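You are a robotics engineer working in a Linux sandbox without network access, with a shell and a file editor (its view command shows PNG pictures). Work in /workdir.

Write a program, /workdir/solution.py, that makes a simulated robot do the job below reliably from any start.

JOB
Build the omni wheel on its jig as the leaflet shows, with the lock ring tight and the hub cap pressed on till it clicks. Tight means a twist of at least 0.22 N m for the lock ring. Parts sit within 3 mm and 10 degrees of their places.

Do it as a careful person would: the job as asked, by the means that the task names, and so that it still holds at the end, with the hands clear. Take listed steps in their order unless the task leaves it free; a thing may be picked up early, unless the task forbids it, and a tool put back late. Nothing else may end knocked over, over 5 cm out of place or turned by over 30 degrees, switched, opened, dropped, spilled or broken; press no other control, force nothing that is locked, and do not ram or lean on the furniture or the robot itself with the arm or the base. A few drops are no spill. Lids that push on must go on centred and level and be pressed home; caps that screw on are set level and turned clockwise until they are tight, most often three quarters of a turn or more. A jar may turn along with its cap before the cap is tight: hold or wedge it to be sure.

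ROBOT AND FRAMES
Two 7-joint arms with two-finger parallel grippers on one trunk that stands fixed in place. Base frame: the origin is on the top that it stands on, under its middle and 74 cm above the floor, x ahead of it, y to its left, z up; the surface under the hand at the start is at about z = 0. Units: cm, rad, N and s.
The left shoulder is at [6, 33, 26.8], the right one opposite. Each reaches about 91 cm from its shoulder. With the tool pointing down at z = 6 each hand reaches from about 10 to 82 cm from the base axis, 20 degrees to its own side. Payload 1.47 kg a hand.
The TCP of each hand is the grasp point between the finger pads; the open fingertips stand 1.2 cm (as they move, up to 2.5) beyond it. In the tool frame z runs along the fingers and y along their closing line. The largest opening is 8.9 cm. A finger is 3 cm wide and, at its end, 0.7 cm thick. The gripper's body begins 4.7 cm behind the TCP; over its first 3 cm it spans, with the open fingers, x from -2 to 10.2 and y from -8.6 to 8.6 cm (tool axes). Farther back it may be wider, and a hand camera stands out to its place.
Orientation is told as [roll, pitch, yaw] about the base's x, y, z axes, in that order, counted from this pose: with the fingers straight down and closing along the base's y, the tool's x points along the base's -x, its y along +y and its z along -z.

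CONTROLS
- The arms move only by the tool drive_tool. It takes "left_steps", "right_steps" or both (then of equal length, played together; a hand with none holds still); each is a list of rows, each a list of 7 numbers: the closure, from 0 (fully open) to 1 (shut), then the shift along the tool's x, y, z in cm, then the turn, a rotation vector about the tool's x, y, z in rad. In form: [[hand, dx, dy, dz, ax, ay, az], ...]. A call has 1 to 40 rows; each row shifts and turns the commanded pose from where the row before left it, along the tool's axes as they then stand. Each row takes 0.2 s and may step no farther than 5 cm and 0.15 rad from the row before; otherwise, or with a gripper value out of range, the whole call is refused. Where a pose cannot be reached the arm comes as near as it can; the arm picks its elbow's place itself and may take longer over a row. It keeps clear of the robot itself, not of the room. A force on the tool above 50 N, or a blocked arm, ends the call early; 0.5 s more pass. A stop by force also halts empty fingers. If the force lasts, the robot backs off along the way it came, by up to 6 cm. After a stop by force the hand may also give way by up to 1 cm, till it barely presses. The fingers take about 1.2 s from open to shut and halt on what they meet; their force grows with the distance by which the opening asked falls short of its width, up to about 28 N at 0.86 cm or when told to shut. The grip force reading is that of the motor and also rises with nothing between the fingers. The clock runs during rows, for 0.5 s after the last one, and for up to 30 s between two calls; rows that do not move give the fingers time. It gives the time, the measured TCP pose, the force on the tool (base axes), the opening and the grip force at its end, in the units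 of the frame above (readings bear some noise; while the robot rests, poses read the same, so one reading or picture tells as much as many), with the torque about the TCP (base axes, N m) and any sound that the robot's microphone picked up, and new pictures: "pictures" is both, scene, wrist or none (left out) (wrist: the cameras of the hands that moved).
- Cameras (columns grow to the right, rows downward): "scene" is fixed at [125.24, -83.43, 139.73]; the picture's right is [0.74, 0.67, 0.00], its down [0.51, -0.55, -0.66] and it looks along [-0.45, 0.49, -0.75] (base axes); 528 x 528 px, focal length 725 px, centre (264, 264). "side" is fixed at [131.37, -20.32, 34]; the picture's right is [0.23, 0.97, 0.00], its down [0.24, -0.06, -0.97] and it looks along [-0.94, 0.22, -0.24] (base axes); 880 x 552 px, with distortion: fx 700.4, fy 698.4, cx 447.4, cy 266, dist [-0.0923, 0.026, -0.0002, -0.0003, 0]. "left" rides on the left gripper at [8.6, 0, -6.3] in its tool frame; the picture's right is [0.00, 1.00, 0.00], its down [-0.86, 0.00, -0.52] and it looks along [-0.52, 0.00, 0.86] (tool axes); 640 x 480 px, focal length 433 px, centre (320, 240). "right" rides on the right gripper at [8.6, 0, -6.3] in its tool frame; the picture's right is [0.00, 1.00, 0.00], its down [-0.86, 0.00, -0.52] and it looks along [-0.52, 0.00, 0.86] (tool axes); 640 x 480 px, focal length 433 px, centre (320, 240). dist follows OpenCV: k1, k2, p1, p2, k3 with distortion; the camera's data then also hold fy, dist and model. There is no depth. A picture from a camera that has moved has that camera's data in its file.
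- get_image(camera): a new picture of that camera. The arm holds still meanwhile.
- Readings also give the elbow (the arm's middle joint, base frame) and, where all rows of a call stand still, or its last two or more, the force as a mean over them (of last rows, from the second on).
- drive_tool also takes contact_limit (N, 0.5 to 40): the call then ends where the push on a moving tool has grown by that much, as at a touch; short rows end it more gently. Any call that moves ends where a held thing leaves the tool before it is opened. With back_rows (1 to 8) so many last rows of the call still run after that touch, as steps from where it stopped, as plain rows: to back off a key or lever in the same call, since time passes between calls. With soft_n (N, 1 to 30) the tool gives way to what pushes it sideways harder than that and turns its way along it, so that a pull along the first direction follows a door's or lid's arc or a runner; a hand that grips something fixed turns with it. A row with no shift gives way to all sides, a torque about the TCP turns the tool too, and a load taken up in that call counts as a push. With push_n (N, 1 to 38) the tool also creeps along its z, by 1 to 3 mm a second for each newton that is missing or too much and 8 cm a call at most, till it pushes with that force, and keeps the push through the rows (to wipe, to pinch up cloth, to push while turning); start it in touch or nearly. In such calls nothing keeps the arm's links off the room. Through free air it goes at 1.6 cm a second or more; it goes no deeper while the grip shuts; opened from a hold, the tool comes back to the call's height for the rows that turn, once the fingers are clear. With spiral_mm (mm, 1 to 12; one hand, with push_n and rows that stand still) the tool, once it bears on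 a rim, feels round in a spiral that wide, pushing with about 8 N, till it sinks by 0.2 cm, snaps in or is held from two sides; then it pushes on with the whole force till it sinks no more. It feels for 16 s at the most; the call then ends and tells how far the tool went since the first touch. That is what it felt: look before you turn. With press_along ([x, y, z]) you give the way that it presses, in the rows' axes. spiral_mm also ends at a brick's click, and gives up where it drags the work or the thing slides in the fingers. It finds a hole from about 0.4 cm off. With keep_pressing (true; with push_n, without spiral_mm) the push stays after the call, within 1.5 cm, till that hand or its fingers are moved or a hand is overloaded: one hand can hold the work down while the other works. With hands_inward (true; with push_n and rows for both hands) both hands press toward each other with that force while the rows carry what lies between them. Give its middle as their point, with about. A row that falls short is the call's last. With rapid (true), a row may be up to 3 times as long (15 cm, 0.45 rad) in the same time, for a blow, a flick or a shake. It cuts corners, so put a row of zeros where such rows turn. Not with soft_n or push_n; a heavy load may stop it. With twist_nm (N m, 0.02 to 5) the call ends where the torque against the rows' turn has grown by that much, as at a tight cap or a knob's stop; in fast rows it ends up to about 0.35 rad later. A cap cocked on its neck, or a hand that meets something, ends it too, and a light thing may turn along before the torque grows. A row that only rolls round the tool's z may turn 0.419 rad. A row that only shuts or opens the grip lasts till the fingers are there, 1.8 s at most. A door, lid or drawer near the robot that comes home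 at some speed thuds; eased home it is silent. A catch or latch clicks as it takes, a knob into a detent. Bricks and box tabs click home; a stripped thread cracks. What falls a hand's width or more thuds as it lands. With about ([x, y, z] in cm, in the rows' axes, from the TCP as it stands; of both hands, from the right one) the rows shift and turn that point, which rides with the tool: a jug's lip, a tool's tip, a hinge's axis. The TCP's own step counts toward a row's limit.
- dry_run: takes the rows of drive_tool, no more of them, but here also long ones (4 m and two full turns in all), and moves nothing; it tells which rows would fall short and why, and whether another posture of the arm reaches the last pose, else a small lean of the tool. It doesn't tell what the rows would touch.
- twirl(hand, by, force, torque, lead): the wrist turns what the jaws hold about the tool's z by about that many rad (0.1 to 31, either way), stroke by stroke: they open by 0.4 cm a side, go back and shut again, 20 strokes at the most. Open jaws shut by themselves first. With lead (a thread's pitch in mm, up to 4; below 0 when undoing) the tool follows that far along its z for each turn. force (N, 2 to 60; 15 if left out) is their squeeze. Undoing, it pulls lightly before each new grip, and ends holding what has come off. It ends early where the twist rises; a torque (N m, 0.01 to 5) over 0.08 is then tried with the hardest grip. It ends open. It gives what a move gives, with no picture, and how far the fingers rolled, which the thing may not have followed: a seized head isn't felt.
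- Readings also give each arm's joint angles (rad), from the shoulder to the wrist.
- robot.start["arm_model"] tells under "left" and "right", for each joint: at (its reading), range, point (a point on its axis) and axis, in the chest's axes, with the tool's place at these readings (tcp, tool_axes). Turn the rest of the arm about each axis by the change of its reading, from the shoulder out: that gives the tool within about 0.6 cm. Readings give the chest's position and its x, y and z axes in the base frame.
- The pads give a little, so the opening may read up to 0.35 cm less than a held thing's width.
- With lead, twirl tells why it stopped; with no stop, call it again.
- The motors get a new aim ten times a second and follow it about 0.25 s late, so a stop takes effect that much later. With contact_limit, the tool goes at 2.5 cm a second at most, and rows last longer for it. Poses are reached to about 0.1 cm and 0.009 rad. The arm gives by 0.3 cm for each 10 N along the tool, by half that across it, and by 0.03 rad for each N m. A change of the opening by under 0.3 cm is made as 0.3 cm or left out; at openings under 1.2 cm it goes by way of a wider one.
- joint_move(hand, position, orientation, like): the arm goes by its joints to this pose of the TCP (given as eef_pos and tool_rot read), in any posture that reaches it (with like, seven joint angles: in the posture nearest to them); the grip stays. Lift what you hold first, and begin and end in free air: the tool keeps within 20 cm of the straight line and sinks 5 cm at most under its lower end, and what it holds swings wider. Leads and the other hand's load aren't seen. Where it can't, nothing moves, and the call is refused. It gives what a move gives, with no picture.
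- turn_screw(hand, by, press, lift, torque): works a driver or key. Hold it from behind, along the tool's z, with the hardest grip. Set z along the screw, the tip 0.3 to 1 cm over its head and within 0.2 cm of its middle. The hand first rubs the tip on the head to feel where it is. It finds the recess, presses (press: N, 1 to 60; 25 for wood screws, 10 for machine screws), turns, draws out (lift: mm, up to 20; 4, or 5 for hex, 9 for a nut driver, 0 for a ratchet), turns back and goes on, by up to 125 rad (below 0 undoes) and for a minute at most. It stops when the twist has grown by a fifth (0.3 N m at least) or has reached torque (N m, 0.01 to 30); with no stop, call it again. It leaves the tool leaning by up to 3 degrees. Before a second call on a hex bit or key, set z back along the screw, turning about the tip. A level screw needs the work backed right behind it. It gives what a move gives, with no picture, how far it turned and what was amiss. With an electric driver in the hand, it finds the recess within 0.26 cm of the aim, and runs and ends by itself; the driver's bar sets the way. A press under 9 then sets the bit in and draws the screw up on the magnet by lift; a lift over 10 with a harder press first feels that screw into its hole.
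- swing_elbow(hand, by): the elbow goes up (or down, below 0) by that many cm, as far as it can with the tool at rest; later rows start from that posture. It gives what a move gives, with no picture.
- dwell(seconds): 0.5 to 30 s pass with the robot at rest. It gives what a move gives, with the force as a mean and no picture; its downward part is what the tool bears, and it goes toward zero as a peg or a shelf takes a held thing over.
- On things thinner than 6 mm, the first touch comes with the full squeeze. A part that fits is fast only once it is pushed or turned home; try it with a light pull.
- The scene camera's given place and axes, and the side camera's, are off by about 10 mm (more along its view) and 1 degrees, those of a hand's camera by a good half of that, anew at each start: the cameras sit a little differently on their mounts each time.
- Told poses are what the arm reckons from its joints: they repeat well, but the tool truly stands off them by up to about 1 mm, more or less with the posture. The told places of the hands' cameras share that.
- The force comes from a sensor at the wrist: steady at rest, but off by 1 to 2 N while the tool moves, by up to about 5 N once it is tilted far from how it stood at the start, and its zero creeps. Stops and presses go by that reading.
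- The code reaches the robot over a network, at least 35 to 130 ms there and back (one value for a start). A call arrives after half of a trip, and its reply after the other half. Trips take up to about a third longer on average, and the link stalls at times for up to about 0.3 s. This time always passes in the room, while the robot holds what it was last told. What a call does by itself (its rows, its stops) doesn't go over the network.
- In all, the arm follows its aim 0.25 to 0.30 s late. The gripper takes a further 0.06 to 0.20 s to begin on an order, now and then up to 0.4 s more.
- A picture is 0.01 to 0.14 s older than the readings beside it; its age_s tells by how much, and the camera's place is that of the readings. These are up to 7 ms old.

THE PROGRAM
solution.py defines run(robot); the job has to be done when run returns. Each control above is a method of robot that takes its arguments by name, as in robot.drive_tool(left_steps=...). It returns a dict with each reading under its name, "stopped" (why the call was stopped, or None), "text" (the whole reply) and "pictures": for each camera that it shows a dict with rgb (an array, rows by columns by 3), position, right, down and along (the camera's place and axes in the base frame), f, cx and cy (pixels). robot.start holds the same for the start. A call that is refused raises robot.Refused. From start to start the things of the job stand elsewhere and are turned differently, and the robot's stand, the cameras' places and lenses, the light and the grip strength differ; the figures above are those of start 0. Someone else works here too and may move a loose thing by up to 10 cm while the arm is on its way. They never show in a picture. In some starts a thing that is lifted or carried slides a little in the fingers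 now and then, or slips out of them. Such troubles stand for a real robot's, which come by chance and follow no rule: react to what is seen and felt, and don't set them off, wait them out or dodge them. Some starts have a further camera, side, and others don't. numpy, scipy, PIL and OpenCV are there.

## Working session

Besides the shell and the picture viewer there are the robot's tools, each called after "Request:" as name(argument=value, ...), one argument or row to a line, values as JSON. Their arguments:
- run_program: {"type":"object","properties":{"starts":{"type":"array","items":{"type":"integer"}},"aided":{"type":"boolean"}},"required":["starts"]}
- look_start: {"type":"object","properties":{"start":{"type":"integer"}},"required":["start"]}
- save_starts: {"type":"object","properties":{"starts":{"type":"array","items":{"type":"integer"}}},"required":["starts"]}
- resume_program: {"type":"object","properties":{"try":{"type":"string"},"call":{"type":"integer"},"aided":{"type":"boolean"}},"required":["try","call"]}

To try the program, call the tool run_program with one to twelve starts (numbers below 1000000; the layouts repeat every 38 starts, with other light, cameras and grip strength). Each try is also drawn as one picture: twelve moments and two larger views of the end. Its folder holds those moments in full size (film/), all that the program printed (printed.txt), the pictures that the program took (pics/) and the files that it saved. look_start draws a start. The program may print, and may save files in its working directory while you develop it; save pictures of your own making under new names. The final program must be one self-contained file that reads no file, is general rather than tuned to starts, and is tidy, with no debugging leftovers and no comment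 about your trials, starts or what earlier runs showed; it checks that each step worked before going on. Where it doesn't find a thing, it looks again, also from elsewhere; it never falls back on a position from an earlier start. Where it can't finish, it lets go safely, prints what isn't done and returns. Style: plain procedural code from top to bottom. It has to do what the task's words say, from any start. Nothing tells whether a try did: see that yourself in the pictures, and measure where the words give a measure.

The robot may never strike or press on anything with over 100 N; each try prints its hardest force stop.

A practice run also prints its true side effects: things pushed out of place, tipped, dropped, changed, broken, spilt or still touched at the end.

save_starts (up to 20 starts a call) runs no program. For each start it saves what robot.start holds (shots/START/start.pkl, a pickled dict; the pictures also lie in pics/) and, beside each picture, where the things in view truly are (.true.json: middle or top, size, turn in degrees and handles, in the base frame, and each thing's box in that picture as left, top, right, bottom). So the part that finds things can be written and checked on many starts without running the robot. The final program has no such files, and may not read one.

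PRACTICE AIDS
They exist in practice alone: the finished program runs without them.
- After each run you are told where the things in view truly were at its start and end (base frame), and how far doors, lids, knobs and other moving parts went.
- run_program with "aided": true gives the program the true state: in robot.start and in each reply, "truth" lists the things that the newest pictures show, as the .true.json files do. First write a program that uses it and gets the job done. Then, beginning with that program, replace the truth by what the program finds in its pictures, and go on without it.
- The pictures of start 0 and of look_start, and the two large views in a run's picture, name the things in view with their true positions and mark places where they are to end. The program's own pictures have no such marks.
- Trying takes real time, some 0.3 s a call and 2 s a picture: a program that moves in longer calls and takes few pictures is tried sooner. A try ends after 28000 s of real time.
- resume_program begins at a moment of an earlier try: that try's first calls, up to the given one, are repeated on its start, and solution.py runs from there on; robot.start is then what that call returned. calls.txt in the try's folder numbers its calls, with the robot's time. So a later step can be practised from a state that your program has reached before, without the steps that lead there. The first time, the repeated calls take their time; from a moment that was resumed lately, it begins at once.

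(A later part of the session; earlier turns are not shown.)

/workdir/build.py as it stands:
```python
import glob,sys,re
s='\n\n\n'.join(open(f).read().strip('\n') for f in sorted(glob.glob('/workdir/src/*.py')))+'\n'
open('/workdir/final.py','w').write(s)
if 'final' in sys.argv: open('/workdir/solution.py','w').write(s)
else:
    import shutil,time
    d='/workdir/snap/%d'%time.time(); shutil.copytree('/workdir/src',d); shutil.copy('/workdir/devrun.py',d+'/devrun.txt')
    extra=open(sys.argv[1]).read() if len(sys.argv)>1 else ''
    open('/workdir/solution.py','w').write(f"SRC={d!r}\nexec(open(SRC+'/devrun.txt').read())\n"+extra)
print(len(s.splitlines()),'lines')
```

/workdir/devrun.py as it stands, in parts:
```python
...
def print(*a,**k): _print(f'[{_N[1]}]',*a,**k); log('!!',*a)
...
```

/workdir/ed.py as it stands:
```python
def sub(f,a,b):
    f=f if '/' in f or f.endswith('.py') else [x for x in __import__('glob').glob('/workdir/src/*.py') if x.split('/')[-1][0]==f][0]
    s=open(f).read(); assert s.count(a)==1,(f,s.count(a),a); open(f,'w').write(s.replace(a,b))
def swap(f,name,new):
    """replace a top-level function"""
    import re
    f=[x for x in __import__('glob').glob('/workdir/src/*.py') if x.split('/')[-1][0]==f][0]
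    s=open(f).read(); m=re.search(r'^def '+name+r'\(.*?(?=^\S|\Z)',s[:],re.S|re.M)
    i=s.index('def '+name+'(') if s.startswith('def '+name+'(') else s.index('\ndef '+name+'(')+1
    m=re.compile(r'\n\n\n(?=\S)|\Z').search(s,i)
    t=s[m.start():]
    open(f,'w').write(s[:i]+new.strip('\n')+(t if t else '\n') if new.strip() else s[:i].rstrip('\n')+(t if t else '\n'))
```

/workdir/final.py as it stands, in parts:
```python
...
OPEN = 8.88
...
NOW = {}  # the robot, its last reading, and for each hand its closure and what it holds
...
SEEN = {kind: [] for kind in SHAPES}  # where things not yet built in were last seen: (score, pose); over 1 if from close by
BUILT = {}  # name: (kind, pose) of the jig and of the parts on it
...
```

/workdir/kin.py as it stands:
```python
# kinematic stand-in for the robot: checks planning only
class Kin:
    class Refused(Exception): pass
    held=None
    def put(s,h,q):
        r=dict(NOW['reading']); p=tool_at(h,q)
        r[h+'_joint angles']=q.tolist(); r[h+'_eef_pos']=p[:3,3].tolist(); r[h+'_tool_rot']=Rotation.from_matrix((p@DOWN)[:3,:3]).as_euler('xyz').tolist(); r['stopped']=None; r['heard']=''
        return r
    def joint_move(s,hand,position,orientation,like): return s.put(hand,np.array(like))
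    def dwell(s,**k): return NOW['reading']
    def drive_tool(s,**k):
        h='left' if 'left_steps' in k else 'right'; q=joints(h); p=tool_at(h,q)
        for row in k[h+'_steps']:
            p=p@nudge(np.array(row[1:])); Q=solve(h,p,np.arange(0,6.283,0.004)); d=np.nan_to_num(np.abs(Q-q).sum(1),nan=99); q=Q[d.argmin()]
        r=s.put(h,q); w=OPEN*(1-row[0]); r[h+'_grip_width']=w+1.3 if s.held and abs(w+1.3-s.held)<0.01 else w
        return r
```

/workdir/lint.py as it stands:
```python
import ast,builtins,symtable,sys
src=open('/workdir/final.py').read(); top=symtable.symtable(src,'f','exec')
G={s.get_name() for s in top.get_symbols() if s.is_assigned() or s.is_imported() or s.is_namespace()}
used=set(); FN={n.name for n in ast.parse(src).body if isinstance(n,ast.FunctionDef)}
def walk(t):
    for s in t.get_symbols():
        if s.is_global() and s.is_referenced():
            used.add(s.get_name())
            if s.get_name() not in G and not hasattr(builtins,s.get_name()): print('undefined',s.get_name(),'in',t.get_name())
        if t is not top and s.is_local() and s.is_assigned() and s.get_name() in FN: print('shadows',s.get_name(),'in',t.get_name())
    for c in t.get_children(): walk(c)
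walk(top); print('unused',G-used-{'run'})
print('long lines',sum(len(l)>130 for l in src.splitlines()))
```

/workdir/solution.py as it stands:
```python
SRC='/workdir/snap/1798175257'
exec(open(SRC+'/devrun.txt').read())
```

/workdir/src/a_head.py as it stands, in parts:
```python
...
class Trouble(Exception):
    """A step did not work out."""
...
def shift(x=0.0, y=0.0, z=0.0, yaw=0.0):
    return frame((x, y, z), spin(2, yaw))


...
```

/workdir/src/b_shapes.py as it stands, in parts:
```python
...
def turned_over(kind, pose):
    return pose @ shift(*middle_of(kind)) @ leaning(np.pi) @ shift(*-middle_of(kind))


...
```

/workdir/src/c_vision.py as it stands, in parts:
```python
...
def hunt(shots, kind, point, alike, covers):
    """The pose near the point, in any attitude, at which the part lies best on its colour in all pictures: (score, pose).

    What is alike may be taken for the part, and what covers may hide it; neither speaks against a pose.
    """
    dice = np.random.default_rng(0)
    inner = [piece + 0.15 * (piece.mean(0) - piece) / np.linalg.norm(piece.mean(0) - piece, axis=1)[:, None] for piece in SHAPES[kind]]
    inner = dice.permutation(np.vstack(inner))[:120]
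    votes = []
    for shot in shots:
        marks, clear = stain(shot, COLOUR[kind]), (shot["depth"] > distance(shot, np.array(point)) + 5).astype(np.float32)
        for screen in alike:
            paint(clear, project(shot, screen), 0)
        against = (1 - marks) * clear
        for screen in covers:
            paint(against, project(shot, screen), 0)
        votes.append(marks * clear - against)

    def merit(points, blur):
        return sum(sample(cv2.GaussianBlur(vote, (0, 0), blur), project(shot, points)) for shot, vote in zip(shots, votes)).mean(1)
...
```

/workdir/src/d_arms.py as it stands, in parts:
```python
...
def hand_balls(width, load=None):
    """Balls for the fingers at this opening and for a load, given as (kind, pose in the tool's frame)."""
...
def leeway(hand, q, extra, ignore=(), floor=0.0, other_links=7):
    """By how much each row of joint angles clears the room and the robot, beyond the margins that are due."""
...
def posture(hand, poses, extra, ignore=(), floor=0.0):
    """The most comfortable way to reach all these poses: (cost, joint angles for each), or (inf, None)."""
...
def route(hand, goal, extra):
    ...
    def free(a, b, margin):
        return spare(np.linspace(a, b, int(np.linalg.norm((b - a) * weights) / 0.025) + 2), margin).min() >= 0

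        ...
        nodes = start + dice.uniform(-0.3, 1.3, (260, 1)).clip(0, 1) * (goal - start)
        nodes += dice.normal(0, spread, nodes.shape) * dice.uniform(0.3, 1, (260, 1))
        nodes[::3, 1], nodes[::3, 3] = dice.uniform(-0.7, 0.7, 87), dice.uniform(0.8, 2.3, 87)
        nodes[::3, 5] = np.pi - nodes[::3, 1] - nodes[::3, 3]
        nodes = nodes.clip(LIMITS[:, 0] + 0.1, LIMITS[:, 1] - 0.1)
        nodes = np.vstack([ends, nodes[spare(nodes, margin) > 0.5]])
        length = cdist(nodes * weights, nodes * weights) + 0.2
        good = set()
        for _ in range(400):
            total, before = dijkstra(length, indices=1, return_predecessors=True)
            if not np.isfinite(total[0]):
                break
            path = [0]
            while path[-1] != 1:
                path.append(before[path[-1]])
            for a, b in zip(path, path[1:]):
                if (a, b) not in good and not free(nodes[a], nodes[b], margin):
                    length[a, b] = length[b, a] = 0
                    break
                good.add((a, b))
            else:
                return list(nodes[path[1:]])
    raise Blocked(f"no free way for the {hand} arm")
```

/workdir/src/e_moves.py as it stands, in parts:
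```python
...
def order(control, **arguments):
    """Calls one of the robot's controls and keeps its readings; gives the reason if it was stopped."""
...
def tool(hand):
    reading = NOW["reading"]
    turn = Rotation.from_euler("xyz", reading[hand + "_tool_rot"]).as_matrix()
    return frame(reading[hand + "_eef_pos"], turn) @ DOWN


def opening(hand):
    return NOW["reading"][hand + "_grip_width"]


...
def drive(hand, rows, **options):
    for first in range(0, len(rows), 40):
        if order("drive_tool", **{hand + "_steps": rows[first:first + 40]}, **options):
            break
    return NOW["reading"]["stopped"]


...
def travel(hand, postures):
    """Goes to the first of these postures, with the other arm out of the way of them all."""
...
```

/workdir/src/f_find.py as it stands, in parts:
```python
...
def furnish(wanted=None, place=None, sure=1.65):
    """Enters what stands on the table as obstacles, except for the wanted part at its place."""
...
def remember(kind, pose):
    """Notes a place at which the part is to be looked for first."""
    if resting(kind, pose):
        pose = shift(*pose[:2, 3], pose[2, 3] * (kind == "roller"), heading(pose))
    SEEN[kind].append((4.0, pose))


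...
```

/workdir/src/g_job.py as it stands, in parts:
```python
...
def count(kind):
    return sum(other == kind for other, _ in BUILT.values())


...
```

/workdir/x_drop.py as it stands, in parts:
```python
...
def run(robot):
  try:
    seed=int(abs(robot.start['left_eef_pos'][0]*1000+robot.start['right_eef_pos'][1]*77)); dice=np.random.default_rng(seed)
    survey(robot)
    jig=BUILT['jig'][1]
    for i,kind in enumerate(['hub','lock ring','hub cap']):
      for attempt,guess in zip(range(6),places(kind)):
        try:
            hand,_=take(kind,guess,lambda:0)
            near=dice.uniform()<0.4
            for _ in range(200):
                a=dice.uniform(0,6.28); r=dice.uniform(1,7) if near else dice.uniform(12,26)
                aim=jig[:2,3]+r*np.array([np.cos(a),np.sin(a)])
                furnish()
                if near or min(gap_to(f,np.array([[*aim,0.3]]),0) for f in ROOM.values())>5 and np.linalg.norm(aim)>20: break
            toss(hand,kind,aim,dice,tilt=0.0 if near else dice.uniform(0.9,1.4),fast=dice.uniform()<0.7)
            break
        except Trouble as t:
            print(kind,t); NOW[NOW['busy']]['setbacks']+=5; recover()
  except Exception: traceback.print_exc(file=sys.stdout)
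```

```bash
cd /workdir; PYTHONPATH=. python3 - <<'E'
from ed import *
sub('d','''    dice = np.random.default_rng(0)

    def spare(q, margin):
        due = np.minimum((at_ends - 0.2 + 4 * cdist(q * weights, ends * weights)).min(1), margin)
        return leeway(hand, q, extra, floor=FLIGHT) - due
''','''    dice = np.random.default_rng(0)
    overhead = [np.r_[q[0], -0.45, 0, 1.1, 0, np.pi - 0.65, q[6]] for q in ends] + [goal]

    def spare(q, margin):
        needed = np.minimum((at_ends - 0.2 + 4 * cdist(q * weights, ends * weights)).min(1), margin)
        return leeway(hand, q, extra, floor=FLIGHT) - needed
''')
sub('d','for _ in range(400):','for _ in range(200):')
sub('d','''                return list(nodes[path[1:]])
''','''                return list(nodes[path[1:]])
        if all(free(a, b, margin) for a, b in zip([start] + overhead, overhead)):
            return overhead
''')
E
time python3 /tmp/a6.py | grep -v " 0s$" | cut -c1-200
```

```text
021_start3 grooved plate [50.5 -7.6  6.6] tilt 69: right hold lean -0.60 tool tilt 41 tip z 3.91 -> [66.1  4.2 -0.4] part tilt 0 tool tilt 34 tip z -0.14 1s
021_start36 hub cap [39.  17.7  4.9] tilt 4: left hold lean -0.03 tool tilt nan tip z 5.10 -> [30.7 20.7 -0.3] part tilt 4 tool tilt 2 tip z -0.13 5s
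022_start11 none
022_start13 hub [  7.2 -12.7   2.3] tilt 108: right hold lean 1.38 tool tilt 29 tip z 0.73 -> [ 26.3 -16.7   0.3] part tilt 19 tool tilt 60 tip z -0.50 3s
022_start13 lock ring [35.   3.2  1.7] tilt 160: left hold lean 2.80 tool tilt 0 tip z 0.52 -> [ 45.4 -11.3   2. ] part tilt 100 tool tilt 60 tip z 0.29 5s
022_start13 hub cap [ 37.2 -11.4   1.3] tilt 91: right hold lean 1.58 tool tilt 0 tip z 0.68 -> [ 31.4 -15.8   0.3] part tilt 31 tool tilt 60 tip z -0.87 1s
022_start14 hub cap [ 36.2 -41.7   1.7] tilt 177: right hold lean 2.66 tool tilt 29 tip z 0.31 -> [ 36.7 -39.1   1. ] part tilt 93 tool tilt 60 tip z -1.26 1s
022_start16 lock ring [42.6  3.3  1. ] tilt 179: right hold lean 2.63 tool tilt 29 tip z -0.06 -> [43.7  4.7  1.9] part tilt 90 tool tilt 60 tip z -0.54 1s
022_start24 hub [ 25.6 -15.7   2.4] tilt 108: left hold lean 1.38 tool tilt 29 tip z 0.82 -> [23.  -8.8  0.3] part tilt 19 tool tilt 60 tip z -0.51 4s
022_start24 lock ring [ 28. -13.   1.] tilt 180: left hold lean 2.63 tool tilt 29 tip z -0.04 -> [19.4 -6.9  1.9] part tilt 91 tool tilt 60 tip z -0.57 5s
022_start24 hub cap [ 17.3 -24.2   1.5] tilt 177: right hold lean 2.60 tool tilt 29 tip z 0.05 -> [19.5 -7.9  1. ] part tilt 89 tool tilt 60 tip z -1.28 1s
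022_start30 lock ring [44.8  5.5  2.1] tilt 91: left hold lean 2.08 tool tilt 29 tip z 0.70 -> [29.6 -0.5  1.5] part tilt 59 tool tilt 60 tip z -0.07 1s
022_start7 hub cap [ 36.3 -19.7   1.5] tilt 176: right hold lean 2.64 tool tilt 29 tip z 0.03 -> [ 30.8 -11.1   1. ] part tilt 91 tool tilt 60 tip z -1.27 1s
022_start8 lock ring [60.   0.2  1.5] tilt 167: left hold lean -2.31 tool tilt 60 tip z -0.02 -> [64.1  5.8  0.8] part tilt 179 tool tilt 47 tip z -0.78 2s
022_start8 hub cap [60.   6.1  1.4] tilt 176: left hold lean 2.71 tool tilt 29 tip z -0.02 -> [49.3  3.3  1.1] part tilt 95 tool tilt 60 tip z -1.24 1s
real	0m42.545s
user	1m21.184s
sys	0m2.449s
```

```bash
cd /workdir; cat > x_slip.py <<'E'
_bring2=bring; _mount2=mount; _DONE=set(); _D={}
def _dice():
    if not _D:
        s=NOW['robot'].start; _D['d']=np.random.default_rng(SALT+int(abs(s['left_eef_pos'][0]*1000+s['right_eef_pos'][1]*77)))
        d=_D['d']; _D['lie']=d.uniform()<LIE; _D['kinds']={k for k,p in CHANCE.items() if d.uniform()<p and not (k=='lock ring' and _D['lie'])}; _D['roller']=d.integers(6)
    return _D['d']
def bring(hand):
    kind=NOW[hand]['load'][0]; dice=_dice()
    if kind in _DONE or kind not in _D['kinds'] or kind=='roller' and count(kind)!=_D['roller']: return _bring2(hand)
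    _DONE.add(kind); furnish(); hold=np.linalg.inv(NOW[hand]['load'][1])
    for k in range(60):
        a=dice.uniform(0,6.28); r=dice.uniform(0,0.8) if dice.uniform()<0.3 else dice.uniform(1,9)
        aim=BUILT['jig'][1][:2,3]+r*np.array([np.cos(a),np.sin(a)])
        target=shift(*aim,dice.uniform(9.5,12),dice.uniform(0,6.28))
        fast=r>1 and dice.uniform()<0.4; way=dice.uniform(0,6.28); step=np.array([np.cos(way),np.sin(way),0])*(2.5 if fast else 0.05)
        c,q=posture(hand,[shift(*(step*j))@target@hold for j in (-3,0,1)],hand_balls(8,NOW[hand]['load']),(),0)
        if q is not None and c<3: break
    else: return _bring2(hand)
    travel(hand,q)
    s=tool(hand)[:3,:3].T@step; c=max(0.0,1-(opening(hand)+1.5)/OPEN)
    rows=[[NOW[hand]['closure'] if j<0 else c,*map(float,s),0,0,0] for j in range(4)]
    NOW[hand]['closure']=c
    with contextlib.suppress(Trouble): drive(hand,rows)
    NOW[hand]['aim']=tool(hand); order('dwell',seconds=1)
    raise Trouble('INJECTED r=%.1f fast=%s'%(r,fast))
def mount(kind):
    _dice()
    if kind=='lock ring' and _D['lie'] and 'lie' not in _DONE and SEEN[kind]:
        _DONE.add('lie'); p=max(SEEN[kind],key=lambda s:s[0])[1]; remember(kind,turned_over(kind,p)); print('LIE')
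    return _mount2(kind)
SALT=0; LIE=0.35; CHANCE={'hub':0.8,'grooved plate':0.9,'roller':0.3,'cover plate':0.8,'lock ring':0.8,'hub cap':0.6}
E
python3 build.py x_slip.py; python3 lint.py
```

```text
1705 lines
shadows places in hunt
shadows count in beads
shadows tool in solve
shadows order in posture
shadows count in rows_to
unused {'beads'}
long lines 13
```

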